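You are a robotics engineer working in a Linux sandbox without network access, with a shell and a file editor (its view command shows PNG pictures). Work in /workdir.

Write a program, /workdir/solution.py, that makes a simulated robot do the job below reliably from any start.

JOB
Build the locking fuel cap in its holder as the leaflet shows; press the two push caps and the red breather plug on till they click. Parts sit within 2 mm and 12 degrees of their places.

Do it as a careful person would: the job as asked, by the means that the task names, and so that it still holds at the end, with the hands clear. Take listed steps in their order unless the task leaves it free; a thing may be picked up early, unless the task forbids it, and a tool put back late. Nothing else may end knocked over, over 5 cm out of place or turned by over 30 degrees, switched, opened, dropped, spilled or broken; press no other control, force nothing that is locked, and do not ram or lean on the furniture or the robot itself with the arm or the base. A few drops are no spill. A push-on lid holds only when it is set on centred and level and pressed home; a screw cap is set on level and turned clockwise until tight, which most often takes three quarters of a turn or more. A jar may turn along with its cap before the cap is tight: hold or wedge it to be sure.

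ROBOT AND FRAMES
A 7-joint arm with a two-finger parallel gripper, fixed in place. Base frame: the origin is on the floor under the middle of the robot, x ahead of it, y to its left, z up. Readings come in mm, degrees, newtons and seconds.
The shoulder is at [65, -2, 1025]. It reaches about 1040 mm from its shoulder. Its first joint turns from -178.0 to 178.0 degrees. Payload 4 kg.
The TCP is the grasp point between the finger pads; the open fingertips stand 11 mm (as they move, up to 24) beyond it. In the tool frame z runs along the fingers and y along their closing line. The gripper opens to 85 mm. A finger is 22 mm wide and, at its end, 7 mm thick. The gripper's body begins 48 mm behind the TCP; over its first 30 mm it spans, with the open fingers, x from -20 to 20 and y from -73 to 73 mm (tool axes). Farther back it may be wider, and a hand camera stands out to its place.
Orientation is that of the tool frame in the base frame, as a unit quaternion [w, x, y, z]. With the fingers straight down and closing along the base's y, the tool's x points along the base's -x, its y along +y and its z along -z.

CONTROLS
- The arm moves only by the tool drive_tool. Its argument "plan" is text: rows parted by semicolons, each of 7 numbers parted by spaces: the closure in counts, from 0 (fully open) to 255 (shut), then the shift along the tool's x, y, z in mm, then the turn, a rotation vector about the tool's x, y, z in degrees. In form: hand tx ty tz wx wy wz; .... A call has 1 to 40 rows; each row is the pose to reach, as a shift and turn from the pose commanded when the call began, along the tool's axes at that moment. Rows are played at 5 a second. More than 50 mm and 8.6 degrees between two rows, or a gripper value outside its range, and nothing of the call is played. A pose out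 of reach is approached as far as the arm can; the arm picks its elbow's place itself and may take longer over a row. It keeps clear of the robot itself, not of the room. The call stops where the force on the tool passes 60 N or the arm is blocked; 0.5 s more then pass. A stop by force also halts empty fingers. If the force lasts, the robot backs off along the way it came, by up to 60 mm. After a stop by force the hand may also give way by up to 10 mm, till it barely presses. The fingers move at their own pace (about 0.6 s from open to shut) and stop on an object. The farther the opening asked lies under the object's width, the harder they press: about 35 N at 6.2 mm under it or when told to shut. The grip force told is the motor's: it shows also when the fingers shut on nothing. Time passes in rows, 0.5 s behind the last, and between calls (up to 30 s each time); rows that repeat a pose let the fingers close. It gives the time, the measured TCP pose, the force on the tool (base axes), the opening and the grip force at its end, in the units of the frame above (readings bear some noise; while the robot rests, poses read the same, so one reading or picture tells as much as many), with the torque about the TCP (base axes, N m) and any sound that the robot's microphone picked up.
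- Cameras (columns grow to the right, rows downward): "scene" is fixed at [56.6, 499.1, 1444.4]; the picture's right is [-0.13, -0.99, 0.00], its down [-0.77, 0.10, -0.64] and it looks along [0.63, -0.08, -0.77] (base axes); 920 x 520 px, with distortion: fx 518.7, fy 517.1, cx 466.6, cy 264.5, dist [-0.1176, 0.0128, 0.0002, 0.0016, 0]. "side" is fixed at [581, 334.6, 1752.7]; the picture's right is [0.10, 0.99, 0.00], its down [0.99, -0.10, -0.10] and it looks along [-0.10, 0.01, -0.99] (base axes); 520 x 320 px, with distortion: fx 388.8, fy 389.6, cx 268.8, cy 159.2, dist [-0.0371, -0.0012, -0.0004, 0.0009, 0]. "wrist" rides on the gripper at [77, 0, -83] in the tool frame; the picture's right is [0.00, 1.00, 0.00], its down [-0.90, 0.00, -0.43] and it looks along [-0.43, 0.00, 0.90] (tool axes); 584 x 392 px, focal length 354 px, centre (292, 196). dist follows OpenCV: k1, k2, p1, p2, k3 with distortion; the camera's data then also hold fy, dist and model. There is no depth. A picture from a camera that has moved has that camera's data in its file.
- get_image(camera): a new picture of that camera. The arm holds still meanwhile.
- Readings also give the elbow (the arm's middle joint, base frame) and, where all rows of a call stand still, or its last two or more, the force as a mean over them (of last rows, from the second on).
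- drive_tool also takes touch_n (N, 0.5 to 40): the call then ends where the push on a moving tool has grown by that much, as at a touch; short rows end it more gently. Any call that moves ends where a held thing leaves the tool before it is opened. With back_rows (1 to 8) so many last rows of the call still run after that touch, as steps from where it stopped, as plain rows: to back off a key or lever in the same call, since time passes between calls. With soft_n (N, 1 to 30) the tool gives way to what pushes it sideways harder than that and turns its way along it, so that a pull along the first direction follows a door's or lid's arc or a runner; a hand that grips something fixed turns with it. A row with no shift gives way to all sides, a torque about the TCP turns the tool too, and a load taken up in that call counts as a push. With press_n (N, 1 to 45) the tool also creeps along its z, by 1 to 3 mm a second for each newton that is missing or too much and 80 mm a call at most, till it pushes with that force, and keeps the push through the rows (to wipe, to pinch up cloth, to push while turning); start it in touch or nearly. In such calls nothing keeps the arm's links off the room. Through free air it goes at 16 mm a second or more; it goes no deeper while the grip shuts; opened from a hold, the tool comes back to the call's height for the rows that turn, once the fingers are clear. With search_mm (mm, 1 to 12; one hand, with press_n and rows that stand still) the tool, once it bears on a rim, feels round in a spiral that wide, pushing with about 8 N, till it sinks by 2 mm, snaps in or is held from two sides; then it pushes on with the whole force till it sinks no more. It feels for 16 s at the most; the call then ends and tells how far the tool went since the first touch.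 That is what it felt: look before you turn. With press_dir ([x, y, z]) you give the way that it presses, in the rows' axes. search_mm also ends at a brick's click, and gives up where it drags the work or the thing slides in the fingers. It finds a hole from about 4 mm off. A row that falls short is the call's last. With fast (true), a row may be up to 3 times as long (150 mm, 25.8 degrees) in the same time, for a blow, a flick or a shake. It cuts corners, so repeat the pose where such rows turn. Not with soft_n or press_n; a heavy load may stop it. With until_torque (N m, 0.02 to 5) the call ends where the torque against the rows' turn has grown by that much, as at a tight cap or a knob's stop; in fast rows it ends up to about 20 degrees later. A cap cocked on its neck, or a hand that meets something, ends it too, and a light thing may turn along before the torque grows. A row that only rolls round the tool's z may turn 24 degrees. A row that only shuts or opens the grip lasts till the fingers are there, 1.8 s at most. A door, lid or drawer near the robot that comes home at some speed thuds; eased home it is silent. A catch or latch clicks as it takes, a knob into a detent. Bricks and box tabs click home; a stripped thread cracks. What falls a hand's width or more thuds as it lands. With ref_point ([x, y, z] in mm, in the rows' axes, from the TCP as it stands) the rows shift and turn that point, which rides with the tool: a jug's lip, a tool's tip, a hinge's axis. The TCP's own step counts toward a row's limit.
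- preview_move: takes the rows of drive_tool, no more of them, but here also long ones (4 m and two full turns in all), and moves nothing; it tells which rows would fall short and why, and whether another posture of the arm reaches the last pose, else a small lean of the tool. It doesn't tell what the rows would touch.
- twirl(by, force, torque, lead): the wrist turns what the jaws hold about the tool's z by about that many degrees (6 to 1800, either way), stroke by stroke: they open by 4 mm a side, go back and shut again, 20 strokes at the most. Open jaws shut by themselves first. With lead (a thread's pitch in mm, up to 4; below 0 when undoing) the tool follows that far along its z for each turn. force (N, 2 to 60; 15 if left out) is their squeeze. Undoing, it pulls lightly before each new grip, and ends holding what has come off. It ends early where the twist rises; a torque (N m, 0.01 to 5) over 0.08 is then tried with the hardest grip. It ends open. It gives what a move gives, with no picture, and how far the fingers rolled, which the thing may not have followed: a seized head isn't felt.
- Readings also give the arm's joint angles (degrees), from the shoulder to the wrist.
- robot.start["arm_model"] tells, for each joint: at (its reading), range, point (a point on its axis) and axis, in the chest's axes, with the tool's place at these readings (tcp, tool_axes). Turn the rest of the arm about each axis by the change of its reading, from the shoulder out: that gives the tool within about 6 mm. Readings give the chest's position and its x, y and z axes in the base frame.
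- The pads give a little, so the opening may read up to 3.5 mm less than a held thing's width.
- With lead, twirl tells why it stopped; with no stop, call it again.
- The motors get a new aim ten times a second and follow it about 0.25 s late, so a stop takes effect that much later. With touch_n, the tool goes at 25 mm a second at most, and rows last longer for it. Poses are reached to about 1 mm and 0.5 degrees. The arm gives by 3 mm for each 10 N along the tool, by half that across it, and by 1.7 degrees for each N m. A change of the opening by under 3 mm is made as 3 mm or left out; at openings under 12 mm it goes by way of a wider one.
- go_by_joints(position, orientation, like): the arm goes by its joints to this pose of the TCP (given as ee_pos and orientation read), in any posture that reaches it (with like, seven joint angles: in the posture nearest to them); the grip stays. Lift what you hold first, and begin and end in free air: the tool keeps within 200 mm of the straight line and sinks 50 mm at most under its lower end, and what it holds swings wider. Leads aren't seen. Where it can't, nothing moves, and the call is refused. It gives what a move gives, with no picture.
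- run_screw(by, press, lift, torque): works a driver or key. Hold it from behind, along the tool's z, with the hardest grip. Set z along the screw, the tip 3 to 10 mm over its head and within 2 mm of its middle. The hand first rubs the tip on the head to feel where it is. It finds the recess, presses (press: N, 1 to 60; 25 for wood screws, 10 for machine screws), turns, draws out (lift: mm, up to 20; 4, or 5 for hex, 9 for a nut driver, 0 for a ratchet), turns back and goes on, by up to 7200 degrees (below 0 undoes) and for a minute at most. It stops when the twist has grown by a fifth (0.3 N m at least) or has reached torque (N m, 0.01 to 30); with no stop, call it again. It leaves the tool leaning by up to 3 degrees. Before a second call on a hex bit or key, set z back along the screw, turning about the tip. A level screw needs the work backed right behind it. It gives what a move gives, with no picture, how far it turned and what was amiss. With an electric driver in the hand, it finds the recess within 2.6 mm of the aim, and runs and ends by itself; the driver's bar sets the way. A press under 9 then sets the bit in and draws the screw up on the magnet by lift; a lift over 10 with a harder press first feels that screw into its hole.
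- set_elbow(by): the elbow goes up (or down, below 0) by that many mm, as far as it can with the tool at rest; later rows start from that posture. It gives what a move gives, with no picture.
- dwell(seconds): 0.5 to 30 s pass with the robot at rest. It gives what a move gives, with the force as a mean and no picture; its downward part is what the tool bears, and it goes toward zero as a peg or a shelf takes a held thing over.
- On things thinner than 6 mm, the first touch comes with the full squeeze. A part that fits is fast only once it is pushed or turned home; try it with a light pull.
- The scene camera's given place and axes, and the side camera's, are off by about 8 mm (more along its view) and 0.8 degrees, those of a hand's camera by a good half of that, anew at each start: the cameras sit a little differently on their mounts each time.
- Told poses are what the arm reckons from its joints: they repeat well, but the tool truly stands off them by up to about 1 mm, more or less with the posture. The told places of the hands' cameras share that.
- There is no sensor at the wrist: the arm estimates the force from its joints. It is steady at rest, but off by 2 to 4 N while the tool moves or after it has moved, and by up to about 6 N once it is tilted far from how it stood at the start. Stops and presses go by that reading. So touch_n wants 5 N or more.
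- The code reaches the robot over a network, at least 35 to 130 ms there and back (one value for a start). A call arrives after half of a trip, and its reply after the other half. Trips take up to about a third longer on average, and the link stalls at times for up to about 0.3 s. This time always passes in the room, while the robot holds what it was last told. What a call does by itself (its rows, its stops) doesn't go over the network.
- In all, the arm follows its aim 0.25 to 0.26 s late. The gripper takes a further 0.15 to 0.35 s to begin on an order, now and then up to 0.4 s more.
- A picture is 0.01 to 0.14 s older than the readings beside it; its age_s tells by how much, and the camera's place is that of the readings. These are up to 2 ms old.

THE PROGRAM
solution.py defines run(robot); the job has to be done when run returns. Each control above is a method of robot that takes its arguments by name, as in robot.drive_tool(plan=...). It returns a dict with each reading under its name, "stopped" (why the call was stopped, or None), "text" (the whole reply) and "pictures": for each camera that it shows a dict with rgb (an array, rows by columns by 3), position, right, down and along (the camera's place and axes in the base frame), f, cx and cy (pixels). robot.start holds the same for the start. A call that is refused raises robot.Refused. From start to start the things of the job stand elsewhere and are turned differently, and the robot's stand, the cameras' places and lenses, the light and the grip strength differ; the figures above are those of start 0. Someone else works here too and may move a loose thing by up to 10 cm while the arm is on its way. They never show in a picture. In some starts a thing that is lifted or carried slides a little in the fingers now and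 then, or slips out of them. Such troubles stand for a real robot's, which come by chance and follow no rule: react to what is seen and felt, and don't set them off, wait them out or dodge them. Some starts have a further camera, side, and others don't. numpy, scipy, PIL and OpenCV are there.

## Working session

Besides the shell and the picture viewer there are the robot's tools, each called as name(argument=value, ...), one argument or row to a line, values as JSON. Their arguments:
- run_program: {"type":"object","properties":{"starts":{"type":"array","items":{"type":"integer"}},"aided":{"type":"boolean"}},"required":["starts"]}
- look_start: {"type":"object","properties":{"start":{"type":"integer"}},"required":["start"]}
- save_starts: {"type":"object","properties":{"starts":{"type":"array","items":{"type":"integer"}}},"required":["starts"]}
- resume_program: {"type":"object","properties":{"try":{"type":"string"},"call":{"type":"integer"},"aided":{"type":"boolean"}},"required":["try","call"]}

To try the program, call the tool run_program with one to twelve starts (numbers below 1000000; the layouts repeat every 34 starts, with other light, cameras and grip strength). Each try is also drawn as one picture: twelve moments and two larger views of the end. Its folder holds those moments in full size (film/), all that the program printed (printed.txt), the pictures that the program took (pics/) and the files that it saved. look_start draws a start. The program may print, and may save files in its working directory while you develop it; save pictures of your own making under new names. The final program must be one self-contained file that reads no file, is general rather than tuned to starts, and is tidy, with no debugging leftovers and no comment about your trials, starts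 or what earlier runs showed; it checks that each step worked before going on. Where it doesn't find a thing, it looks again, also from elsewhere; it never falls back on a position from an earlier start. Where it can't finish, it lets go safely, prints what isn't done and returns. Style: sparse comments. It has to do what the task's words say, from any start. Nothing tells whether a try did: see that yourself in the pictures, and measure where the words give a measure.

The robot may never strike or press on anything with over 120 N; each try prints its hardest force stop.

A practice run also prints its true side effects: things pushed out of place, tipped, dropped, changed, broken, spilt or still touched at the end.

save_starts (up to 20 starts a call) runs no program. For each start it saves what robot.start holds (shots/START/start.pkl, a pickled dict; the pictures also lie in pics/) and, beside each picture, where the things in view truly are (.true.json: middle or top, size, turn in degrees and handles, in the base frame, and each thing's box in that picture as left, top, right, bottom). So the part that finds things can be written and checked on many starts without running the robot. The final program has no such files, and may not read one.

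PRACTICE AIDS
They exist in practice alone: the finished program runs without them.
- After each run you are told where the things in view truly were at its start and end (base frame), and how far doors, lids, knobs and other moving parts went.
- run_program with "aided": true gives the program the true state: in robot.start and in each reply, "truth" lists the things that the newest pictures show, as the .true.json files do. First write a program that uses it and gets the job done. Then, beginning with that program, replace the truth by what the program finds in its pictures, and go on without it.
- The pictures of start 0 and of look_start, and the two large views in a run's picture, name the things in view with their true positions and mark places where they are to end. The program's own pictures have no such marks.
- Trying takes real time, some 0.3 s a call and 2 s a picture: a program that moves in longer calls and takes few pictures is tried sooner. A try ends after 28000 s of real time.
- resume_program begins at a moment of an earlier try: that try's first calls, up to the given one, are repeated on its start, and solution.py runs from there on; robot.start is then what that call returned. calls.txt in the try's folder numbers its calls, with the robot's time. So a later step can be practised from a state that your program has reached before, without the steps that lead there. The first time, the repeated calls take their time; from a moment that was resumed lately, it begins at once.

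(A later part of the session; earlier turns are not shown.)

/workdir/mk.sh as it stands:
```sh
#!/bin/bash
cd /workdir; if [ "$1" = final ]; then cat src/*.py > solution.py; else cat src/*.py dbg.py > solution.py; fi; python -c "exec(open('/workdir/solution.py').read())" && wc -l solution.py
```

```bash
cd /workdir && ./mk.sh && cat hu.py && cat rs.py && cat sm.py && cat ed.py && cat mm.py && ls runs 2>/dev/null | tail -5; ls
```

```text
1778 solution.py
# offline hunt test: hu.py run:start:idx[:kind] ...   (idx = second view)
from rs import *
from ex import scene_of
from c7 import NAME
from multiprocessing import Pool
def one(c):
    run,st,i=c.split(':')[:3]; i=int(i); L=shots(run,st); ls=L[i-1:i+1]; V=[mk(l) for l in ls]; S=scene_of(ls[0]); k=KN[c.split(':')[3] if c.count(':')>2 else ls[0]['kind']]
    for t in {t['name']:t for l in L for t in l['truth'] or [] if 'board' in t['name']}.values(): S.flats.append((pose((*t['centre'][:2],S.bench),Z*t['yaw']),(95,95),BOARD_TOP))
    v,w=V; A=np.c_[v.cam[:3,2],-w.cam[:3,2]]; at=v.eye+v.cam[:3,2]*np.linalg.lstsq(A,w.eye-v.eye,rcond=None)[0][0]; part=Part(k,pose(at-k.middle)); t0=time.time()
    if S.over_shell(at): S.measure_shell(V); p=S.hunt(V,k,apply(S.shell,24*Z),42+k.radius,20,S.screens(part))
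    else: p=S.examine(V,part)
    t0=time.time()-t0; o=S.screens(p); F=[x.focused(k,S.white,o) for x in V]; nov=np.mean([f.agreement(f.edges(k.shape,p.T,o),p.T) for f in F])
    tr=[t for l in ls for t in l['truth'] if NAME.get(t['name'])==k.name]; t=min(tr,key=lambda t:norm(t['centre']-p.middle)) if tr else None
    txt='%s %s %.2f nov %.2f lk %.2f d %s tilt %.0f/%s at %s %.0fs'%(c,k.name,p.score,nov,S.likeness(V,k,p.T),t and (t['centre']-p.middle).round(1),p.tilt,t and t['tilt'],t and apply(inv(S.shell),t['centre']).round(),t0)
    return txt,[overlay(x,[(k.shape,p.T)],out=256,others=o) for x in V]
if __name__=='__main__':
    with Pool(2) as P: R=P.map(one,sys.argv[1:],1)
    print('\n'.join(r[0] for r in R)); sheet([im for r in R for im in r[1]],6,'a',[c for c in sys.argv[1:] for _ in (0,1)])
# real scene of a logged run at a picture index
from rl import *
class R: pass
def real(run,st,i):
    L=shots(run,st); idx=[k for k,l in enumerate(L) if l['tag']=='set_up']; fin=L[idx[-1]+1]; fault=inv(mk(fin).told)@fin['cam']
    V=[mk(L[k]) for k in idx if abs(L[k]['along'][2])>.995]
    for v in V: v.cam=v.told@fault
    S=Scene(fin['holder'],V[-5:]); S.find_furniture(V[-5:]); l=L[i]; S.shell=l['shell']
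    S.assembly=[(sh,T) for sh,T in zip([SHELL]+[s.kind.shape for s in STEPS],l['assembly'])]
    r=R(); f='shots/%d/start.pkl'%st; r.start=pickle.load(open(f if glob.glob(f) else 'shots/0/start.pkl','rb')); a=Arm(r)
    a.aim=a.now=l['tool']; a.reply=dict(a.reply); a.reply['joint angles']=[0]*6+[a.posture(a.aim)[2]]
    return L,S,Hand(a,None,S)
import glob,sys,re
# compact summary: sm.py firstrun [lastrun]
a=int(sys.argv[1]); b=int(sys.argv[2]) if len(sys.argv)>2 else a
for d in sorted(glob.glob('runs/*_start*'),key=lambda d:(int(d[5:8]),int(d.split('start')[1]))):
    if not a<=int(d[5:8])<=b: continue
    try: L=open(d+'/log.txt').read().split('\n')
    except FileNotFoundError: continue
    out=[]; cur=cn=''
    for l in L:
        t=l[11:].strip()
        if t.startswith('advance'):
            k=t.split()[-1]
            n=t.split()[-2]; out.append('|'+k if (k,n)!=(cur,cn) else ''); cur=k; cn=n
        elif t.startswith('set_up'): out.append('z'+t.split(']')[0].split()[-1]+' n%d'%t.count('np.float'))
        elif t.startswith('TROUBLE'): out.append(' <'+t[12:].replace('the '+cur+' ','').replace(cur+' ','')+' @'+l[:4].strip()+'>')
        elif t.startswith('relocate'): out.append(' RELOC')
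        elif t.startswith('search_for ('): out.append(' SRCH'+t[-2])
        elif 'search_mm' in t: out.append(' sp' if cur!='plug' else '')
        elif t=='DROP': out.append(' DROP')
        elif t.startswith('make_room'): out.append(' ROOM')
        elif t.startswith('examine_seat'):
            q=float(t.split()[2]); dd=[float(x) for x in t.split('[')[1].split(']')[0].split()]
            if q<(.42 if cur=='barrel' else .62) or max(map(abs,dd[:2]))>1.3 or dd[2]>(5 if cur=='gasket' else 2.6 if cur in('cap','plug') else 1.3): out.append(' seat(%.2f %.1f %.1f %.1f p%s)'%(q,*dd,t.split('pic ')[1].split()[0]))
        elif t.startswith('examine') or t.startswith('hunt') and not L[L.index(l)+1][11:].strip().startswith('examine '):
            m=re.search(r'(\S+) at .* tilt (\d+) TRUE d\[(.*)\] yaw \S+ tilt (\d+)',t); q=float(t.split()[3])
            if m:
                dd=max(abs(float(x)) for x in m.group(3).split())
                if q<(.42 if cur=='barrel' else .55) or dd>1.9 or abs(int(m.group(2))-int(m.group(4)))>5 or int(m.group(4))>3: out.append(' '+t[:2]+'(%.2f d%.0f t%s/%s)'%(q,dd,m.group(2),m.group(4)))
            elif q<.55: out.append(' ex(%.2f)'%q)
        elif t.startswith('. ') and ('thud' in t or 'left the tool' in t and cur!='gasket' or 'reach' in t or ('stopped' in t and 'as was asked' not in t and 'left the tool' not in t)):
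            out.append(' ['+('thud' if 'thud' in t else 'left' if 'left the tool' in t else t[t.index('w ')+7:][:60])+' @'+l[:4].strip()+']')
        elif 'Traceback' in t: out.append(' CRASH')
    s=re.sub(r'\|\w+(?=\||$)','',''.join(out))
    print(d[5:],'%ss'%L[-2][:10].split()[1],s[:1100],'=>',open(d+'/printed.txt').read().strip().split('\n')[-1][:90].replace('The fuel cap is built.','OK'))
def sub(f,a,b):
    f='/workdir/'+(f if f.endswith('.py') else [g for g in __import__('glob').glob('src/%s_*.py'%f,root_dir='/workdir')][0])
    s=open(f).read(); assert s.count(a)==1,(f,a,s.count(a)); open(f,'w').write(s.replace(a,b))
# mm.py run:start:idx[:radius] ... crops round the picture's middle
from rl import *
ims=[]; C={}
for c in sys.argv[1:]:
    q=c.split(':'); L=C.get(tuple(q[:2])) or C.setdefault(tuple(q[:2]),shots(q[0],q[1])); l=L[int(q[2])]; v=mk(l); r=int(q[3]) if len(q)>3 else 120; at=(292,196)
    if len(q)>4:
        from c7 import NAME
        at=min((v.project(np.array(t['centre'])) for t in l['truth'] if NAME.get(t['name'])==q[4]),key=lambda u:norm(u-(292,196)),default=at)
    ims.append(crop(np.uint8(np.clip(v.rgb*1.2,0,255)),*at,r,160/r).copy())
sheet(ims,4,'a',sys.argv[1:])
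042_start27
043_start16
043_start28
043_start29
043_start30
base.py
c1.py
c10.py
c11.py
c2.py
c3.py
c4.pkl
c4.py
c5.py
c6.py
c7.py
c8.py
c9.py
cal0.npy
cp.py
cs0.pkl
d1.py
d2.py
d3.py
d4.py
data.py
dbg.py
dry.py
e1.py
e2.py
e3.py
e4.py
ed.py
ex.py
fe.py
hl.py
hu.py
ins.py
lib.py
m1.py
m1b.py
m2.py
m3.py
m4.py
m5.py
m6.py
m7.py
m8.py
m9.py
mc.py
meas.py
mk.sh
mm.py
mx.sh
ov.py
pics
pp.py
q.py
rl.py
rs.py
runs
s1.py
se.py
sh.py
shots
sl.py
sm.py
solution.py
sp.py
src
src_v42
st.py
start0
t.py
tr.py
vw.py
x1.py
x2.py
x3.py
x4.py
x5.py
x6.py
x7.py
x8.py
x9.py
xh.py
```

```bash
cd /workdir && export OMP_NUM_THREADS=1 OPENBLAS_NUM_THREADS=1; python sm.py 43; grep -n "hunt\|examine\|DROP" runs/043_start16/log.txt | tail -12 | cut -c1-200; echo; grep -n "hunt\|examine\|DROP\|search_for" runs/043_start30/log.txt | cut -c1-200
```

```text
043_start16 437s z740.16 n12|plate DROP <rt slipped out pic 36 @104>|body DROP <rt slipped out pic 55 @174> seat(0.16 0.7 0.1 -0.1 p57) hu(0.00 d66 t152/68) SRCH0 SRCH1 seat(0.16 0.7 0.3 -0.3 p66) hu(0.00 d13 t0/68) SRCH2 SRCH3 SRCH4 SRCH5 => Stopped, as the body wasn't found. Not fitted: body, cam, latch, latch, cover, cap, cap, p
043_start28 580s z739.68 n12|spring DROP <rt slipped out pic 27 @75> seat(0.65 -0.3 -0.1 5.1 p29) seat(0.58 -0.1 -0.1 4.0 p31) seat(0.74 0.2 -0.1 5.8 p33)|plate DROP <rt slipped out pic 41 @144>|gasket DROP <rt slipped out pic 49 @168>|cam DROP <rt slipped out pic 68 @242> [thud @243] seat(0.14 0.0 0.1 -0.0 p70) hu(0.41 d758 t101/90) RELOC <isn't where it was pic 71 @251> seat(0.19 0.1 0.1 -0.0 p73) hu(0.39 d760 t103/90) SRCH0 SRCH1 seat(0.19 0.1 0.1 0.1 p82) hu(0.37 d756 t101/90) SRCH2 SRCH3 SRCH4 SRCH5 => Stopped, as the cam wasn't found. Not fitted: cam, latch, latch, cover, cap, cap, plug.
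043_start29 1222s z740.75 n12|barrel RELOC DROP <rt slipped out pic 21 @63> seat(0.00 -0.2 -0.5 0.5 p23) hu(0.00 d63 t0/90) SRCH0 ex(0.12 d126 t0/90) SRCH1 ex(0.52 d1 t90/90) RELOC sp|spring DROP <rt slipped out pic 51 @159> seat(0.74 -0.7 -0.1 5.2 p53) seat(0.74 0.3 0.2 5.1 p55) seat(0.71 -0.1 -0.1 5.2 p57) [left @201] [left @203]|plate DROP <rt slipped out pic 64 @233> seat(0.00 0.4 -0.1 4.7 p66)|gasket DROP <rt slipped out pic 81 @285>|cam ex(0.00 d64 t0/0) SRCH0 DROP <rt slipped out pic 104 @366>|latch [left @416] <rt slipped out pic 120 @416> DROP <rt slipped out pic 126 @435>|cover DROP <rt slipped out pic 133 @457> seat(0.15 -0.1 0.1 -0.1 p135) hu(0.30 d26 t27/12) SRCH0 ex(0.87 d1 t12/12)|cap DROP <rt slipped out pic 152 @515> seat(0.15 0.3 -0.1 -0.6 p154) hu(0.53 d1 t11/102) RELOC ex(0.79 d1 t90/89) RELOC RELOC ex(0.84 d1 t90/89) RELOC => OK
043_start30 258s z740.27 n12|barrel sp|spring DROP <rt slipped out pic 25 @74> ex(0.00 d64 t0/17) SRCH0 SRCH1 seat(0.46 0.0 -0.4 -1.6 p36) hu(0.37 d146 t52/17) SRCH2 SRCH3 SRCH4 SRCH5 => Stopped, as the spring wasn't found. Not fitted: spring, plate, gasket, body, cam, latch, 
108: 104   185     DROP
114: 110   193    examine_seat -> 0.92 d [0.32 0.26 0.18] tilt 0 pic 38 TRUE d[ 0.2 -0.5 -0.3] yaw -59.0 tilt 0 foot 759.0
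116: 115   202    examine -> gasket 0.86 at [353.01 346.72 760.15] yaw 0 tilt 0 TRUE d[-0.   0.3 -0.9] yaw -43.0 tilt 0 foot 760.0 pic 40
170: 141   233    examine_seat -> 0.81 d [-0.01 -0.14  4.03] tilt 3 pic 48 TRUE d[-0.7  0.5  3.9] yaw -90.0 tilt 3 foot 764.0
181: 158   261    examine_seat -> 0.85 d [0.1  0.58 0.21] tilt 0 pic 50 TRUE d[ 0.2  0.6 -0.1] yaw -90.0 tilt 0 foot 761.0
183: 163   271     hunt -> body 0.75 at [364.2  515.45 740.14] yaw -44 tilt 0 TRUE d[-0.2 -0.5  0.2] yaw -44.0 tilt 0 foot 740.0 pic 52
184: 163   271    examine -> body 0.75 at [364.22 515.46 740.16] yaw 136 tilt 0 TRUE d[-0.2 -0.5  0.2] yaw -44.0 tilt 0 foot 740.0 pic 52
201: 174   294     DROP
207: 180   304    examine_seat -> 0.16 d [ 0.65  0.14 -0.12] tilt 0 pic 57 TRUE d[-7.  12.7 12.2] yaw 30.0 tilt 68 foot 758.0
208: 180   304    hunt -> body 0.00 at [523.42 290.26 806.21] yaw -121 tilt 152 TRUE d[ 66.2 -26.  -10.6] yaw 30.0 tilt 68 foot 758.0 pic 57
215: 201   353    examine_seat -> 0.16 d [ 0.67  0.31 -0.31] tilt 0 pic 66 TRUE d[-7.  12.7 12.2] yaw 30.0 tilt 68 foot 758.0
216: 201   353    hunt -> body 0.00 at [592.96 253.31 772.2 ] yaw 0 tilt 0 TRUE d[-7.  12.7  7.2] yaw 30.0 tilt 68 foot 758.0 pic 66

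5:  31    62     hunt -> barrel 0.55 at [563.6  254.07 740.21] yaw -82 tilt 1 TRUE d[ 0.3  0.2 -0.1] yaw -83.0 tilt 0 foot 740.0 pic 13
6:  31    62    examine -> barrel 0.56 at [563.78 253.71 740.27] yaw 98 tilt 0 TRUE d[ 0.2  0.3 -0.2] yaw -83.0 tilt 0 foot 740.0 pic 13
34:  57   105    examine_seat -> 0.54 d [-0.22  0.38 -0.21] tilt 1 pic 20 TRUE d[-0.3  0.3 -0.2] yaw -45.0 tilt 0 foot 753.0
36:  62   114     hunt -> spring 0.77 at [361.6  447.84 759.82] yaw -138 tilt 4 TRUE d[-0.5  0.3  0.2] yaw -14.0 tilt 0 foot 760.0 pic 22
37:  62   114    examine -> spring 0.67 at [362.27 448.75 760.27] yaw -0 tilt 0 TRUE d[-1.3 -0.7 -0.3] yaw -14.0 tilt 0 foot 760.0 pic 22
54:  74   136     DROP
58:  80   145    examine -> spring 0.00 at [526.94 359.89 740.27] yaw 0 tilt 0 TRUE d[-63.9  32.1  18.7] yaw -21.0 tilt 17 foot 749.0 pic 27
59:  80   145    search_for ('spring', 0)
60:  85   151    search_for -> []
61:  85   151    search_for ('spring', 1)
62:  96   165    search_for -> []
65: 101   175    examine_seat -> 0.46 d [ 0.03 -0.4  -1.6 ] tilt 2 pic 36 TRUE d[-130.3   68.3    5.7] yaw -21.0 tilt 17 foot 749.0
66: 101   175    hunt -> spring 0.37 at [607.02 325.32 778.31] yaw -119 tilt 52 TRUE d[-146.4   67.   -18.2] yaw -21.0 tilt 17 foot 749.0 pic 36
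67: 101   175    search_for ('spring', 2)
68: 112   203    search_for -> []
69: 112   203    search_for ('spring', 3)
70: 123   219    search_for -> []
71: 123   219    search_for ('spring', 4)
72: 134   237    search_for -> []
73: 134   237    search_for ('spring', 5)
74: 145   253    search_for -> []
```

run_program(
  starts=[16,25,28,30,31,32,33],
  aided=true,
)

```text
start 16: the program ran to its end; ended at 800 s after 502 calls; force stops 0; side effects: none; picture: runs/044_start16/film.png
truly, at the start (base frame, mm): fuel cap barrel middle [747.0, 32.0, 767.0], turned -103.0 degrees; seal spring middle [418.0, 417.0, 763.0], turned -43.0 degrees; seal plate middle [489.0, 351.0, 761.0], turned -43.0 degrees; rubber gasket middle [353.0, 347.0, 762.0], turned -43.0 degrees; latch body middle [364.0, 515.0, 749.0], turned -44.0 degrees; drive cam middle [698.0, 194.0, 757.0], turned -56.0 degrees; brass latch middle [740.0, 163.0, 757.0], turned -35.0 degrees; brass latch middle [782.0, 122.0, 757.0], turned -49.0 degrees; latch cover middle [757.0, 220.0, 761.0], turned -33.0 degrees; push cap middle [648.0, -62.0, 745.0], turned -110.0 degrees; breather plug middle [756.0, -28.0, 746.0], turned 131.0 degrees
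truly, at the end (base frame, mm): fuel cap barrel middle [593.0, 253.0, 768.0], turned -47.0 degrees; seal spring middle [593.0, 253.0, 756.0], turned -59.0 degrees; seal plate middle [593.0, 253.0, 760.0], turned -59.0 degrees; rubber gasket middle [593.0, 253.0, 764.0], turned -91.0 degrees; latch body middle [593.0, 254.0, 776.0], turned -46.0 degrees; brass latch middle [605.0, 241.0, 779.0], turned -47.0 degrees; brass latch middle [581.0, 266.0, 779.0], turned 135.0 degrees; latch cover middle [593.0, 253.0, 786.0], turned -46.0 degrees; push cap middle [603.0, 263.0, 792.0], turned -125.0 degrees; push cap middle [583.0, 243.0, 792.0], turned -67.0 degrees; breather plug middle [593.0, 253.0, 790.0], turned 174.0 degrees; fuel cap shell middle [593.0, 253.0, 771.0], turned -46.0 degrees; latch board middle [761.0, 145.0, 751.0], turned -43.0 degrees; ring board middle [421.0, 349.0, 751.0], turned -43.0 degrees; leaflet middle [838.0, 406.0, 873.0], turned -38.0 degrees
The fuel cap is built.

start 25: the program ran to its end; ended at 766 s after 481 calls; force stops 0; side effects: none; picture: runs/044_start25/film.png
truly, at the start (base frame, mm): fuel cap barrel middle [636.0, 299.0, 755.0], turned -20.0 degrees; seal spring middle [235.0, 595.0, 763.0], turned -24.0 degrees; seal plate middle [323.0, 556.0, 761.0], turned -24.0 degrees; rubber gasket middle [196.0, 507.0, 762.0], turned -24.0 degrees; latch body middle [435.0, 460.0, 749.0], turned -179.0 degrees; drive cam middle [372.0, 249.0, 745.0], turned 7.0 degrees; brass latch middle [489.0, 126.0, 757.0], turned -6.0 degrees; brass latch middle [545.0, 111.0, 757.0], turned -20.0 degrees; latch cover middle [476.0, 184.0, 761.0], turned -4.0 degrees; push cap middle [511.0, 452.0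, 745.0], turned 153.0 degrees; push cap middle [561.0, 355.0, 745.0], turned -25.0 degrees; breather plug middle [535.0, 178.0, 758.0], turned 142.0 degrees; latch board middle [517.0, 120.0, 751.0], turned -14.0 degrees; fuel cap shell middle [416.0, 359.0, 771.0], turned -45.0 degrees
truly, at the end (base frame, mm): fuel cap barrel middle [416.0, 359.0, 768.0], turned 138.0 degrees; seal spring middle [416.0, 359.0, 756.0], turned -53.0 degrees; seal plate middle [417.0, 360.0, 760.0], turned -53.0 degrees; rubber gasket middle [416.0, 360.0, 764.0], turned -68.0 degrees; latch body middle [416.0, 360.0, 776.0], turned -45.0 degrees; drive cam middle [416.0, 359.0, 779.0], turned -43.0 degrees; brass latch middle [404.0, 372.0, 779.0], turned 136.0 degrees; brass latch middle [429.0, 348.0, 779.0], turned -45.0 degrees; latch cover middle [416.0, 360.0, 786.0], turned 136.0 degrees; push cap middle [406.0, 349.0, 792.0], turned 21.0 degrees; push cap middle [426.0, 370.0, 792.0], turned -23.0 degrees; breather plug middle [416.0, 360.0, 790.0], turned 173.0 degrees; fuel cap shell middle [416.0, 359.0, 771.0], turned -44.0 degrees; leaflet middle [586.0, 563.0, 873.0], turned -47.0 degrees; ring board middle [260.0, 532.0, 751.0], turned -24.0 degrees; latch board middle [517.0, 120.0, 751.0], turned -14.0 degrees
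Trying again, as the latch isn't where it was.
Trying again, as the latch has moved in the fingers.
The fuel cap is built.

start 28: the program ran to its end; ended at 734 s after 469 calls; force stops 0; side effects: none; picture: runs/044_start28/film.png
truly, at the start (base frame, mm): fuel cap barrel middle [630.0, 334.0, 755.0], turned 78.0 degrees; seal spring middle [416.0, 503.0, 763.0], turned -53.0 degrees; seal plate middle [474.0, 426.0, 761.0], turned -53.0 degrees; rubber gasket middle [339.0, 445.0, 762.0], turned -53.0 degrees; latch body middle [521.0, 132.0, 749.0], turned 155.0 degrees; drive cam middle [627.0, 161.0, 745.0], turned -20.0 degrees; brass latch middle [710.0, 105.0, 757.0], turned -37.0 degrees; brass latch middle [750.0, 64.0, 757.0], turned -51.0 degrees; latch cover middle [728.0, 163.0, 761.0], turned -35.0 degrees; push cap middle [625.0, -51.0, 745.0], turned 130.0 degrees; breather plug middle [775.0, 259.0, 746.0], turned -57.0 degrees; ring board middle [407.0, 435.0, 751.0], turned -53.0 degrees
truly, at the end (base frame, mm): fuel cap barrel middle [593.0, 253.0, 768.0], turned 134.0 degrees; seal spring middle [593.0, 254.0, 756.0], turned -84.0 degrees; seal plate middle [593.0, 253.0, 760.0], turned -69.0 degrees; rubber gasket middle [593.0, 254.0, 764.0], turned -51.0 degrees; latch body middle [593.0, 254.0, 776.0], turned -45.0 degrees; brass latch middle [605.0, 241.0, 779.0], turned -44.0 degrees; brass latch middle [580.0, 266.0, 779.0], turned 136.0 degrees; latch cover middle [593.0, 253.0, 786.0], turned -45.0 degrees; push cap middle [583.0, 243.0, 792.0], turned 5.0 degrees; push cap middle [603.0, 264.0, 792.0], turned 175.0 degrees; breather plug middle [593.0, 253.0, 790.0], turned -44.0 degrees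; fuel cap shell middle [593.0, 253.0, 771.0], turned -45.0 degrees; latch board middle [730.0, 87.0, 751.0], turned -45.0 degrees; leaflet middle [829.0, 428.0, 873.0], turned -37.0 degrees; ring board middle [407.0, 435.0, 751.0], turned -53.0 degrees
The fuel cap is built.

start 30: the program ran to its end; ended at 1318 s after 698 calls; force stops 0; side effects: none; picture: runs/044_start30/film.png
truly, at the start (base frame, mm): fuel cap barrel middle [564.0, 254.0, 755.0], turned -83.0 degrees; seal spring middle [361.0, 448.0, 763.0], turned -14.0 degrees; seal plate middle [454.0, 424.0, 761.0], turned -14.0 degrees; rubber gasket middle [338.0, 354.0, 762.0], turned -14.0 degrees; latch body middle [687.0, 406.0, 749.0], turned -106.0 degrees; drive cam middle [815.0, 137.0, 757.0], turned 62.0 degrees; brass latch middle [701.0, 160.0, 757.0], turned -43.0 degrees; brass latch middle [738.0, 115.0, 757.0], turned -57.0 degrees; latch cover middle [726.0, 215.0, 761.0], turned -41.0 degrees; push cap middle [529.0, 138.0, 745.0], turned 56.0 degrees; push cap middle [633.0, 450.0, 745.0], turned -45.0 degrees; breather plug middle [774.0, 312.0, 746.0], turned 75.0 degrees; fuel cap shell middle [593.0, 324.0, 771.0], turned -45.0 degrees; ring board middle [396.0, 389.0, 751.0], turned -14.0 degrees; latch board middle [720.0, 140.0, 751.0], turned -51.0 degrees
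truly, at the end (base frame, mm): fuel cap barrel middle [593.0, 324.0, 768.0], turned -45.0 degrees; seal spring middle [593.0, 324.0, 756.0], turned -30.0 degrees; seal plate middle [593.0, 324.0, 760.0], turned -29.0 degrees; rubber gasket middle [593.0, 324.0, 764.0], turned 15.0 degrees; latch body middle [593.0, 324.0, 776.0], turned 136.0 degrees; drive cam middle [593.0, 324.0, 779.0], turned 134.0 degrees; brass latch middle [581.0, 336.0, 779.0], turned 136.0 degrees; brass latch middle [606.0, 312.0, 779.0], turned -43.0 degrees; latch cover middle [593.0, 324.0, 786.0], turned -44.0 degrees; push cap middle [603.0, 335.0, 792.0], turned 87.0 degrees; push cap middle [583.0, 314.0, 792.0], turned -28.0 degrees; breather plug middle [593.0, 324.0, 790.0], turned 77.0 degrees; fuel cap shell middle [593.0, 324.0, 771.0], turned -44.0 degrees; ring board middle [396.0, 389.0, 751.0], turned -14.0 degrees; latch board middle [720.0, 140.0, 751.0], turned -51.0 degrees; leaflet middle [821.0, 520.0, 873.0], turned -48.0 degrees
Trying again, as a part slipped out.
Trying again, as the hand can't get at the barrel.
Trying again, as the hand can't get at the barrel.
Trying again, as the hand can't get at the barrel.
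Trying again, as the hand can't get at the barrel.
Trying again, as the hand can't get at the barrel.
Trying again, as the hand can't get at the barrel.
Trying again, as the hand can't get at the barrel.
Trying again, as the hand can't get at the barrel.
Trying again, as the hand can't get at the barrel.
Trying again, as a part slipped out.
The fuel cap is built.

start 31: the program ran to its end; ended at 678 s after 434 calls; force stops 0; side effects: none; picture: runs/044_start31/film.png
truly, at the start (base frame, mm): fuel cap barrel middle [487.0, 129.0, 755.0], turned 8.0 degrees; seal spring middle [262.0, 692.0, 763.0], turned -49.0 degrees; seal plate middle [325.0, 620.0, 761.0], turned -49.0 degrees; rubber gasket middle [189.0, 629.0, 762.0], turned -49.0 degrees; latch body middle [359.0, 496.0, 749.0], turned 156.0 degrees; drive cam middle [702.0, 200.0, 745.0], turned -179.0 degrees; brass latch middle [509.0, 317.0, 757.0], turned -40.0 degrees; brass latch middle [547.0, 273.0, 757.0], turned -54.0 degrees; latch cover middle [531.0, 373.0, 761.0], turned -38.0 degrees; push cap middle [681.0, 252.0, 745.0], turned -95.0 degrees; push cap middle [335.0, 287.0, 745.0], turned -167.0 degrees; breather plug middle [476.0, 491.0, 746.0], turned -48.0 degrees; latch board middle [529.0, 297.0, 751.0], turned -48.0 degrees; fuel cap shell middle [416.0, 430.0, 771.0], turned -45.0 degrees
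truly, at the end (base frame, mm): fuel cap barrel middle [416.0, 430.0, 768.0], turned -44.0 degrees; seal spring middle [416.0, 431.0, 756.0], turned -62.0 degrees; seal plate middle [416.0, 431.0, 760.0], turned -63.0 degrees; rubber gasket middle [417.0, 431.0, 764.0], turned -93.0 degrees; latch body middle [416.0, 430.0, 776.0], turned 135.0 degrees; drive cam middle [416.0, 430.0, 779.0], turned 134.0 degrees; brass latch middle [429.0, 419.0, 779.0], turned -45.0 degrees; brass latch middle [404.0, 442.0, 779.0], turned 134.0 degrees; latch cover middle [416.0, 430.0, 786.0], turned -45.0 degrees; push cap middle [406.0, 420.0, 792.0], turned -79.0 degrees; push cap middle [426.0, 441.0, 792.0], turned -168.0 degrees; breather plug middle [416.0, 430.0, 790.0], turned -64.0 degrees; fuel cap shell middle [416.0, 430.0, 771.0], turned -45.0 degrees; latch board middle [529.0, 297.0, 751.0], turned -48.0 degrees; leaflet middle [523.0, 677.0, 873.0], turned -45.0 degrees; ring board middle [257.0, 624.0, 751.0], turned -49.0 degrees
The fuel cap is built.

start 32: the program ran to its end; ended at 700 s after 447 calls; force stops 0; side effects: none; picture: runs/044_start32/film.png
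truly, at the start (base frame, mm): fuel cap barrel middle [707.0, -4.0, 755.0], turned 127.0 degrees; seal spring middle [462.0, 563.0, 763.0], turned -51.0 degrees; seal plate middle [523.0, 489.0, 761.0], turned -51.0 degrees; rubber gasket middle [388.0, 503.0, 762.0], turned -51.0 degrees; latch body middle [480.0, 401.0, 761.0], turned -70.0 degrees; drive cam middle [464.0, 288.0, 745.0], turned -153.0 degrees; brass latch middle [706.0, 215.0, 757.0], turned -40.0 degrees; brass latch middle [745.0, 172.0, 757.0], turned -54.0 degrees; latch cover middle [727.0, 271.0, 761.0], turned -38.0 degrees; push cap middle [814.0, 2.0, 745.0], turned -144.0 degrees; push cap middle [679.0, 356.0, 745.0], turned -86.0 degrees; breather plug middle [660.0, 229.0, 758.0], turned -95.0 degrees; fuel cap shell middle [593.0, 324.0, 771.0], turned -45.0 degrees; latch board middle [726.0, 196.0, 751.0], turned -48.0 degrees; ring board middle [455.0, 496.0, 751.0], turned -51.0 degrees
truly, at the end (base frame, mm): fuel cap barrel middle [593.0, 324.0, 768.0], turned 136.0 degrees; seal spring middle [593.0, 324.0, 756.0], turned -67.0 degrees; seal plate middle [593.0, 324.0, 760.0], turned -66.0 degrees; rubber gasket middle [593.0, 324.0, 764.0], turned -66.0 degrees; latch body middle [593.0, 324.0, 776.0], turned 135.0 degrees; brass latch middle [581.0, 336.0, 779.0], turned 133.0 degrees; brass latch middle [605.0, 312.0, 779.0], turned -45.0 degrees; latch cover middle [593.0, 324.0, 786.0], turned -45.0 degrees; push cap middle [583.0, 314.0, 792.0], turned -102.0 degrees; push cap middle [603.0, 334.0, 792.0], turned -71.0 degrees; breather plug middle [593.0, 324.0, 790.0], turned -80.0 degrees; fuel cap shell middle [593.0, 324.0, 771.0], turned -45.0 degrees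; latch board middle [726.0, 196.0, 751.0], turned -48.0 degrees; ring board middle [455.0, 496.0, 751.0], turned -51.0 degrees; leaflet middle [854.0, 407.0, 873.0], turned -51.0 degrees
The fuel cap is built.

start 33: the program ran to its end; ended at 721 s after 456 calls; force stops 0; side effects: none; picture: runs/044_start33/film.png
truly, at the start (base frame, mm): fuel cap barrel middle [686.0, -51.0, 755.0], turned 19.0 degrees; seal spring middle [412.0, 460.0, 763.0], turned -57.0 degrees; seal plate middle [464.0, 380.0, 761.0], turned -57.0 degrees; rubber gasket middle [332.0, 408.0, 762.0], turned -57.0 degrees; latch body middle [545.0, 343.0, 749.0], turned -97.0 degrees; drive cam middle [826.0, 4.0, 745.0], turned 167.0 degrees; brass latch middle [714.0, 119.0, 757.0], turned -35.0 degrees; brass latch middle [757.0, 79.0, 757.0], turned -49.0 degrees; latch cover middle [731.0, 177.0, 761.0], turned -33.0 degrees; push cap middle [556.0, 171.0, 745.0], turned -131.0 degrees; push cap middle [686.0, 226.0, 745.0], turned -154.0 degrees; breather plug middle [562.0, 63.0, 746.0], turned 167.0 degrees; latch board middle [736.0, 101.0, 751.0], turned -43.0 degrees; fuel cap shell middle [593.0, 253.0, 771.0], turned -45.0 degrees
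truly, at the end (base frame, mm): fuel cap barrel middle [593.0, 253.0, 768.0], turned -46.0 degrees; seal spring middle [593.0, 253.0, 756.0], turned -89.0 degrees; seal plate middle [593.0, 253.0, 760.0], turned -71.0 degrees; rubber gasket middle [594.0, 253.0, 764.0], turned -43.0 degrees; latch body middle [593.0, 253.0, 776.0], turned 134.0 degrees; drive cam middle [593.0, 254.0, 779.0], turned 134.0 degrees; brass latch middle [605.0, 241.0, 779.0], turned -46.0 degrees; brass latch middle [581.0, 266.0, 779.0], turned 135.0 degrees; latch cover middle [593.0, 253.0, 786.0], turned -45.0 degrees; push cap middle [603.0, 264.0, 792.0], turned -115.0 degrees; push cap middle [583.0, 243.0, 792.0], turned -77.0 degrees; breather plug middle [593.0, 253.0, 790.0], turned -163.0 degrees; fuel cap shell middle [593.0, 253.0, 771.0], turned -45.0 degrees; latch board middle [736.0, 101.0, 751.0], turned -43.0 degrees; leaflet middle [723.0, 491.0, 873.0], turned -60.0 degrees; ring board middle [398.0, 394.0, 751.0], turned -57.0 degrees
The fuel cap is built.
```

```bash
cd /workdir && export OMP_NUM_THREADS=1 OPENBLAS_NUM_THREADS=1; python sm.py 44; for s in 16 28 32; do awk '/=== 5 cam/{f=1} /=== 6 latch/{f=0} f&&/examine_seat/' runs/044_start$s/log.txt | tail -1 | cut -c1-170; done; awk '/=== 1 spring/{exit} /examine|TROUBLE|relocate|make_room|put_down ->|take tilt|left the/' runs/044_start30/log.txt | cut -c1-170 | head -60
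```

```text
044_start16 800s z740.17 n12|latch RELOC|cap ex(0.80 d1 t90/89) RELOC ex(0.86 d0 t90/89) RELOC => OK
044_start25 766s z740.42 n12|barrel seat(0.34 -0.1 0.1 -0.2 p22)|latch ex(0.37 d49 t0/0) <isn't where it was pic 85 @265> ex(0.00 d49 t0/0) SRCH0 <has moved in the fingers pic 95 @293> => OK
044_start28 734s z739.45 n12|cap RELOC|plug RELOC => OK
044_start30 1318s z740.2 n12|barrel [left @41] <rt slipped out pic 16 @41> seat(0.00 -0.3 -0.1 0.1 p18) hu(0.66 d1 t83/82) RELOC ROOM <hand can't get at pic 18 @47> seat(0.00 -0.1 -0.3 0.5 p20) hu(0.65 d1 t83/82) RELOC ROOM <hand can't get at pic 20 @54> seat(0.00 -0.3 -0.2 0.4 p22) hu(0.64 d1 t82/82) RELOC ROOM <hand can't get at pic 22 @61> seat(0.00 -0.3 -0.6 0.3 p24) hu(0.64 d1 t83/82) RELOC ROOM <hand can't get at pic 24 @68> seat(0.00 0.4 -0.3 -0.1 p26) hu(0.65 d1 t83/82) RELOC ROOM <hand can't get at pic 26 @75> seat(0.00 -0.2 -0.1 0.4 p28) hu(0.64 d1 t83/82) RELOC ROOM <hand can't get at pic 28 @82> seat(0.00 -0.2 0.0 0.6 p30) hu(0.64 d1 t82/82) RELOC ROOM <hand can't get at pic 30 @89> seat(0.00 -0.1 0.0 0.6 p32) hu(0.67 d1 t83/82) RELOC ROOM <hand can't get at pic 32 @96> seat(0.00 0.2 -0.1 0.3 p34) hu(0.66 d1 t83/82) RELOC ROOM <hand can't get at pic 34 @103> seat(0.00 -0.1 -0.1 0.4 p36) hu(0.63 d1 t84/82) RELOC ex(0.33 d2 t90/90) SRCH0 ex(0.10 d184 t0/90) SRCH1 ex(0.09 d187 t90/90) SRCH2 ex(0.37 d2 t90/90) RELOC sp|body [left @339] <rt slipped out pic 105 @339> seat(0.22 0.1 0.2 -0.3 p107) => OK
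044_start31 678s z739.39 n12 => OK
044_start32 700s z740.05 n12|cap RELOC => OK
044_start33 720s z740.08 n12|cam RELOC => OK
 231   370    examine_seat -> 0.73 d [0.1  0.14 0.25] tilt 1 pic 74 TRUE d[ 0.  -0.5 -0.2] yaw -48.0 tilt 0 foot 774.0
 223   363    examine_seat -> 0.75 d [ 0.56 -0.31  0.3 ] tilt 1 pic 70 TRUE d[ 0.3 -0.9  0.5] yaw -47.0 tilt 0 foot 774.0
 218   348    examine_seat -> 0.73 d [ 0.32 -0.39  0.16] tilt 1 pic 67 TRUE d[ 0.1 -0.1 -0.1] yaw -45.0 tilt 0 foot 774.0
  31    66    examine -> barrel 0.58 at [563.78 253.62 740.2 ] yaw 99 tilt 0 TRUE d[ 0.2  0.4 -0.1] yaw -83.0 tilt 0 foot 740.0 pic 13
  31    66   take tilt 0 yaw -171 open 21 give 1.7 cost 3 swing 0 posture [166.59  50.47 -17.75]
  41    86     . {} z 843.5 F [-0.8, 1.8, 0.5] w 0.0 stopped in row 7: the held thing left the tool; the commanded pose is now the measured one ['stopped in row 7: the he
  41    86     TROUBLE a part slipped out pic 16
  47    95    examine_seat -> 0.00 d [-0.28 -0.13  0.07] tilt 1 pic 18 TRUE d[-11.   27.2  -5.1] yaw -158.0 tilt 82 foot 752.0
  47    95   relocate 
  47    95   make_room 
  47    95    TROUBLE the hand can't get at the barrel pic 18
  54   118    examine_seat -> 0.00 d [-0.06 -0.29  0.5 ] tilt 1 pic 20 TRUE d[-11.   27.2  -5.1] yaw -158.0 tilt 82 foot 752.0
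  54   118   relocate 
  54   118   make_room 
  54   118    TROUBLE the hand can't get at the barrel pic 20
  61   141    examine_seat -> 0.00 d [-0.27 -0.18  0.44] tilt 0 pic 22 TRUE d[-11.   27.2  -5.1] yaw -158.0 tilt 82 foot 752.0
  61   141   relocate 
  61   141   make_room 
  61   141    TROUBLE the hand can't get at the barrel pic 22
  68   164    examine_seat -> 0.00 d [-0.34 -0.6   0.32] tilt 1 pic 24 TRUE d[-11.   27.2  -5.1] yaw -158.0 tilt 82 foot 752.0
  68   164   relocate 
  68   164   make_room 
  68   164    TROUBLE the hand can't get at the barrel pic 24
  75   188    examine_seat -> 0.00 d [ 0.44 -0.31 -0.11] tilt 0 pic 26 TRUE d[-11.   27.2  -5.1] yaw -158.0 tilt 82 foot 752.0
  75   188   relocate 
  75   188   make_room 
  75   188    TROUBLE the hand can't get at the barrel pic 26
  82   210    examine_seat -> 0.00 d [-0.19 -0.06  0.4 ] tilt 1 pic 28 TRUE d[-11.   27.2  -5.1] yaw -158.0 tilt 82 foot 752.0
  82   210   relocate 
  82   210   make_room 
  82   210    TROUBLE the hand can't get at the barrel pic 28
  89   234    examine_seat -> 0.00 d [-0.17  0.04  0.61] tilt 1 pic 30 TRUE d[-11.   27.2  -5.1] yaw -158.0 tilt 82 foot 752.0
  89   234   relocate 
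  89   234   make_room 
  89   234    TROUBLE the hand can't get at the barrel pic 30
  96   257    examine_seat -> 0.00 d [-0.07  0.01  0.58] tilt 1 pic 32 TRUE d[-11.   27.2  -5.1] yaw -158.0 tilt 82 foot 752.0
  96   257   relocate 
  96   257   make_room 
  96   257    TROUBLE the hand can't get at the barrel pic 32
 103   281    examine_seat -> 0.00 d [ 0.21 -0.11  0.34] tilt 1 pic 34 TRUE d[-11.   27.2  -5.1] yaw -158.0 tilt 82 foot 752.0
 103   281   relocate 
 103   281   make_room 
 103   281    TROUBLE the hand can't get at the barrel pic 34
 110   304    examine_seat -> 0.00 d [-0.09 -0.06  0.43] tilt 1 pic 36 TRUE d[-11.   27.2  -5.1] yaw -158.0 tilt 82 foot 752.0
 110   304   relocate 
 110   304    take tilt 45 yaw 120 open 45 give 0.0 cost 90 swing 0 posture [ 80.74  76.92 -55.3 ]
 124   340    put_down -> barrel 0.00 at [520.15 252.3  747.55] yaw -151 tilt 84 TRUE d[49.2 91.  13.8] yaw -158.0 tilt 82 foot 752.0
 129   350    examine -> barrel 0.33 at [521.3  253.43 747.  ] yaw -82 tilt 90 TRUE d[0.7 0.5 2. ] yaw -142.0 tilt 90 foot 740.0 pic 40
 139   375    examine -> barrel 0.10 at [511.04 447.67 740.2 ] yaw 74 tilt 0 TRUE d[  22.  -183.7   -6.1] yaw -142.0 tilt 90 foot 740.0 pic 44
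 155   408    examine -> barrel 0.09 at [732.71 274.02 759.  ] yaw 85 tilt 90 TRUE d[-186.8   -2.6  -10. ] yaw -142.0 tilt 90 foot 740.0 pic 51
 171   437    examine -> barrel 0.37 at [521.14 254.1  747.  ] yaw -85 tilt 90 TRUE d[0.5 0.3 2. ] yaw -142.0 tilt 90 foot 740.0 pic 58
 171   437   relocate 
 171   437    take tilt 5 yaw -140 open 30 give 2.5 cost 18 swing 75 posture [162.68  53.78   9.87]
 185   467    put_down -> barrel 0.00 at [533.87 256.22 740.9 ] yaw -25 tilt 15 TRUE d[-0.1  4.  -6.3] yaw -142.0 tilt 90 foot 740.0
 190   477    examine -> barrel 0.58 at [534.35 254.3  740.2 ] yaw 101 tilt 0 TRUE d[-0.3  0.7 -0.1] yaw -80.0 tilt 0 foot 740.0 pic 62
 190   477   take tilt 0 yaw -169 open 21 give 1.7 cost 3 swing 0 posture [192.18  46.92 -17.06]
 218   537    examine_seat -> 0.54 d [-0.39  0.16 -0.11] tilt 1 pic 70 TRUE d[-0.9 -0.2 -0.1] yaw -45.0 tilt 0 foot 753.0
```

```bash
cd /workdir && export OMP_NUM_THREADS=1 OPENBLAS_NUM_THREADS=1; python mm.py 44:30:17:130 44:30:18:130 44:30:39:70 44:30:40:70 44:25:83:120 44:25:84:120 44:25:94:190 44:25:95:190; awk '/=== 6 latch/{f=1} /=== 8/{f=0} f' runs/044_start25/log.txt | cut -c1-190 | grep -v "lag\|shell" | head -70
```

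```text
 224   370  advance ======== 6 latch
 229   378    examine -> latch 0.82 at [543.36 111.9  752.42] yaw -21 tilt 0 TRUE d[-0.5 -0.1 -0.4] yaw -20.0 tilt 0 foot 752.0 pic 73
 229   378   take tilt 0 yaw 159 open 28 give 1.5 cost 5 swing 0 posture [232.37  41.07 -33.75]
 232   385    take fit pic 74 q 0.87 d [0.34 0.07 0.  ] r [-0.    0.    0.32]
 232   385    take fit pic 74 q 0.87 d [-0.17  0.03  0.  ] r [-0.    0.    0.39]
 234   388    . {'touch_n': 8} z 781.2 F [1.1, 1.2, -0.1] w 28.4  
 235   388    take fit pic 75 q 0.84 d [-0.11 -0.43 -0.  ] r [ 0.   -0.   -0.69]
 235   388    take fit pic 75 q 0.84 d [-0.15 -0.06 -0.  ] r [-0.   -0.   -0.83]
 237   391   take -> w 14.0 f 33.1
 238   391    measure_load fit pic 76 q 0.77 d [ 0.3  -0.03 -0.  ] r [ 0.   -0.    1.42]
 238   391    measure_load fit pic 76 q 0.78 d [-0.21  0.1  -1.84] r [-0.05 -5.79 -0.02]
 238   391    measure_load fit pic 76 q 0.69 d [-0.41  0.02  0.85] r [0.   0.21 0.  ]
 238   391    measure_load fit pic 76 q 0.78 d [-0.9   0.1  -1.12] r [-0.   -0.37 -0.  ]
 238   391    measure_load fit pic 76 q 0.78 d [-1.15  0.11  0.61] r [0.   0.13 0.  ]
 238   391    measure_load fit pic 76 q 0.72 d [-0.57  0.01  0.37] r [0.03 3.19 0.01]
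 238   391    measure_load fit pic 76 q 0.67 d [-0.11  0.07  1.04] r [0.   0.49 0.  ]
 240   393      measure_load fit pic 77 q 0.62 d [ 0.53 -0.04 -0.  ] r [0.   0.   0.15]
 240   393      measure_load fit pic 77 q 0.66 d [ 0.02  0.06 -0.86] r [-0.02 -2.16 -0.01]
 240   393      measure_load fit pic 77 q 0.61 d [-0.41  0.16 -0.68] r [-0.03 -2.69 -0.01]
 240   393      measure_load fit pic 77 q 0.66 d [-0.63  0.04 -0.39] r [0.04 3.41 0.01]
 240   393      measure_load fit pic 77 q 0.69 d [-1.2   0.18 -0.61] r [-0.01 -1.35 -0.01]
 240   393      measure_load fit pic 77 q 0.67 d [-1.07  0.17 -1.07] r [0.05 4.43 0.02]
 240   393      measure_load fit pic 77 q 0.68 d [-1.5   0.18  0.3 ] r [0.05 4.54 0.02]
 242   395      measure_load fit pic 78 q 0.76 d [0.11 0.05 0.  ] r [-0.    0.   -0.41]
 242   395      measure_load fit pic 78 q 0.74 d [ 0.98 -0.02 -0.4 ] r [-0.02 -5.04 -0.02]
 242   395      measure_load fit pic 78 q 0.69 d [ 0.1  -0.    0.97] r [-0.01 -1.72 -0.01]
 242   395      measure_load fit pic 78 q 0.75 d [ 0.34 -0.03  0.41] r [-0.   -0.22 -0.  ]
 242   395      measure_load fit pic 78 q 0.76 d [-0.01 -0.02  1.97] r [-0.   -0.07 -0.  ]
 242   395      measure_load fit pic 78 q 0.75 d [-0.49 -0.02  1.04] r [0.02 5.84 0.02]
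 242   395      measure_load fit pic 78 q 0.44 d [0.16 0.01 0.69] r [0.   1.03 0.  ]
 244   396      measure_load fit pic 79 q 0.75 d [-0.03 -0.02  0.  ] r [-0.    0.    0.09]
 244   396      measure_load fit pic 79 q 0.75 d [ 0.56  0.   -1.02] r [-0.03 -5.72 -0.02]
 244   396      measure_load fit pic 79 q 0.66 d [0.02 0.01 1.02] r [0.   0.09 0.  ]
 244   396      measure_load fit pic 79 q 0.75 d [0.19 0.   0.24] r [-0.  -0.1 -0. ]
 244   396      measure_load fit pic 79 q 0.75 d [ 0.02 -0.    2.01] r [-0.   -0.06 -0.  ]
 244   396      measure_load fit pic 79 q 0.74 d [-0.56 -0.01  0.97] r [0.03 5.76 0.02]
 244   396      measure_load fit pic 79 q 0.42 d [0.34 0.02 0.86] r [0.   0.88 0.  ]
 246   397      measure_load fit pic 80 q 0.75 d [0.03 0.   0.  ] r [-0.    0.   -0.06]
 246   397      measure_load fit pic 80 q 0.74 d [ 0.9  -0.01 -0.47] r [-0.02 -4.78 -0.02]
 246   397      measure_load fit pic 80 q 0.75 d [ 0.4  -0.01  1.11] r [-0.02 -4.64 -0.02]
 246   397      measure_load fit pic 80 q 0.76 d [0.09 0.   0.22] r [0.   0.58 0.  ]
 246   397      measure_load fit pic 80 q 0.76 d [-0.15 -0.    1.93] r [0.   0.98 0.  ]
 246   397      measure_load fit pic 80 q 0.74 d [-0.52 -0.02  1.08] r [0.03 6.2  0.02]
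 246   397      measure_load fit pic 80 q 0.58 d [0.22 0.01 0.88] r [-0.01 -2.52 -0.01]
 247   398    align -> goal z 806.5 now-goal [-0.17  0.54]
 248   400    . {'touch_n': 7} z 805.8 F [-0.7, 2.1, 0.1] w 14.0  
 252   405  advance ======== 6 latch
 257   414    examine_seat -> 0.76 d [ 0.12 -0.19 -0.07] tilt 2 pic 82 TRUE d[ 0.  -0.5 -0.4] yaw -45.0 tilt 0 foot 774.0
 257   414  advance ======== 7 latch
 262   424     hunt -> latch 0.43 at [496.88 132.12 783.34] yaw 23 tilt 144 TRUE d[ 36.2 -52.4 -22.5] yaw 1.0 tilt 0 foot 752.0 pic 84
 262   424    examine -> latch 0.37 at [487.17 126.35 752.42] yaw -6 tilt 0 TRUE d[ 46.6 -49.1  -0.4] yaw 1.0 tilt 0 foot 752.0 pic 84
 262   424   take tilt 0 yaw 174 open 28 give 1.5 cost 4 swing 0 posture [282.28  34.85 -22.06]
 265   433    take fit pic 85 q 0.01 d [ 0.27  0.23 -0.  ] r [-0.    0.    0.76]
 265   433    take fit pic 85 q 0.03 d [-0.12  0.23  0.  ] r [-0.    0.   -0.49]
 265   433    TROUBLE the latch isn't where it was pic 85
 265   433  recover 
 267   435  advance ======== 7 latch
 272   442    examine -> latch 0.00 at [489.41 126.12 752.42] yaw 0 tilt 0 TRUE d[ 44.3 -49.1  -0.4] yaw 1.0 tilt 0 foot 752.0 pic 87
 272   442    search_for ('latch', 0)
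 277   448    search_for -> ['latch 0.76 at [533.05  77.37 752.42] yaw 0 tilt 0 TRUE d[ 0.7 -0.4 -0.4] yaw 1.0 tilt 0 foot 752.0']
 282   462    examine -> latch 0.83 at [533.43  76.55 752.42] yaw 1 tilt 0 TRUE d[ 0.3  0.4 -0.4] yaw 1.0 tilt 0 foot 752.0 pic 91
 282   462   take tilt 0 yaw -179 open 28 give 1.5 cost 3 swing 0 posture [248.3   39.05  -7.76]
 285   468    take fit pic 92 q 0.88 d [0.07 0.17 0.  ] r [-0.    0.    0.17]
 285   468    take fit pic 92 q 0.88 d [0.07 0.17 0.  ] r [-0.    0.    0.17]
 287   471    . {'touch_n': 8} z 781.5 F [0.9, 2.3, -0.4] w 28.0  
 288   471    take fit pic 93 q 0.89 d [-0.07 -0.02 -0.  ] r [ 0. -0. -0.]
 288   471    take fit pic 93 q 0.89 d [-0.07 -0.02 -0.  ] r [ 0. -0. -0.]
 290   474   take -> w 14.0 f 34.4
 291   474    measure_load fit pic 94 q 0.83 d [ 0.22  0.01 -0.  ] r [ 0.   -0.   -0.04]
 291   474    measure_load fit pic 94 q 0.85 d [-0.28  0.09 -2.01] r [-0.02 -4.75  0.  ]
```

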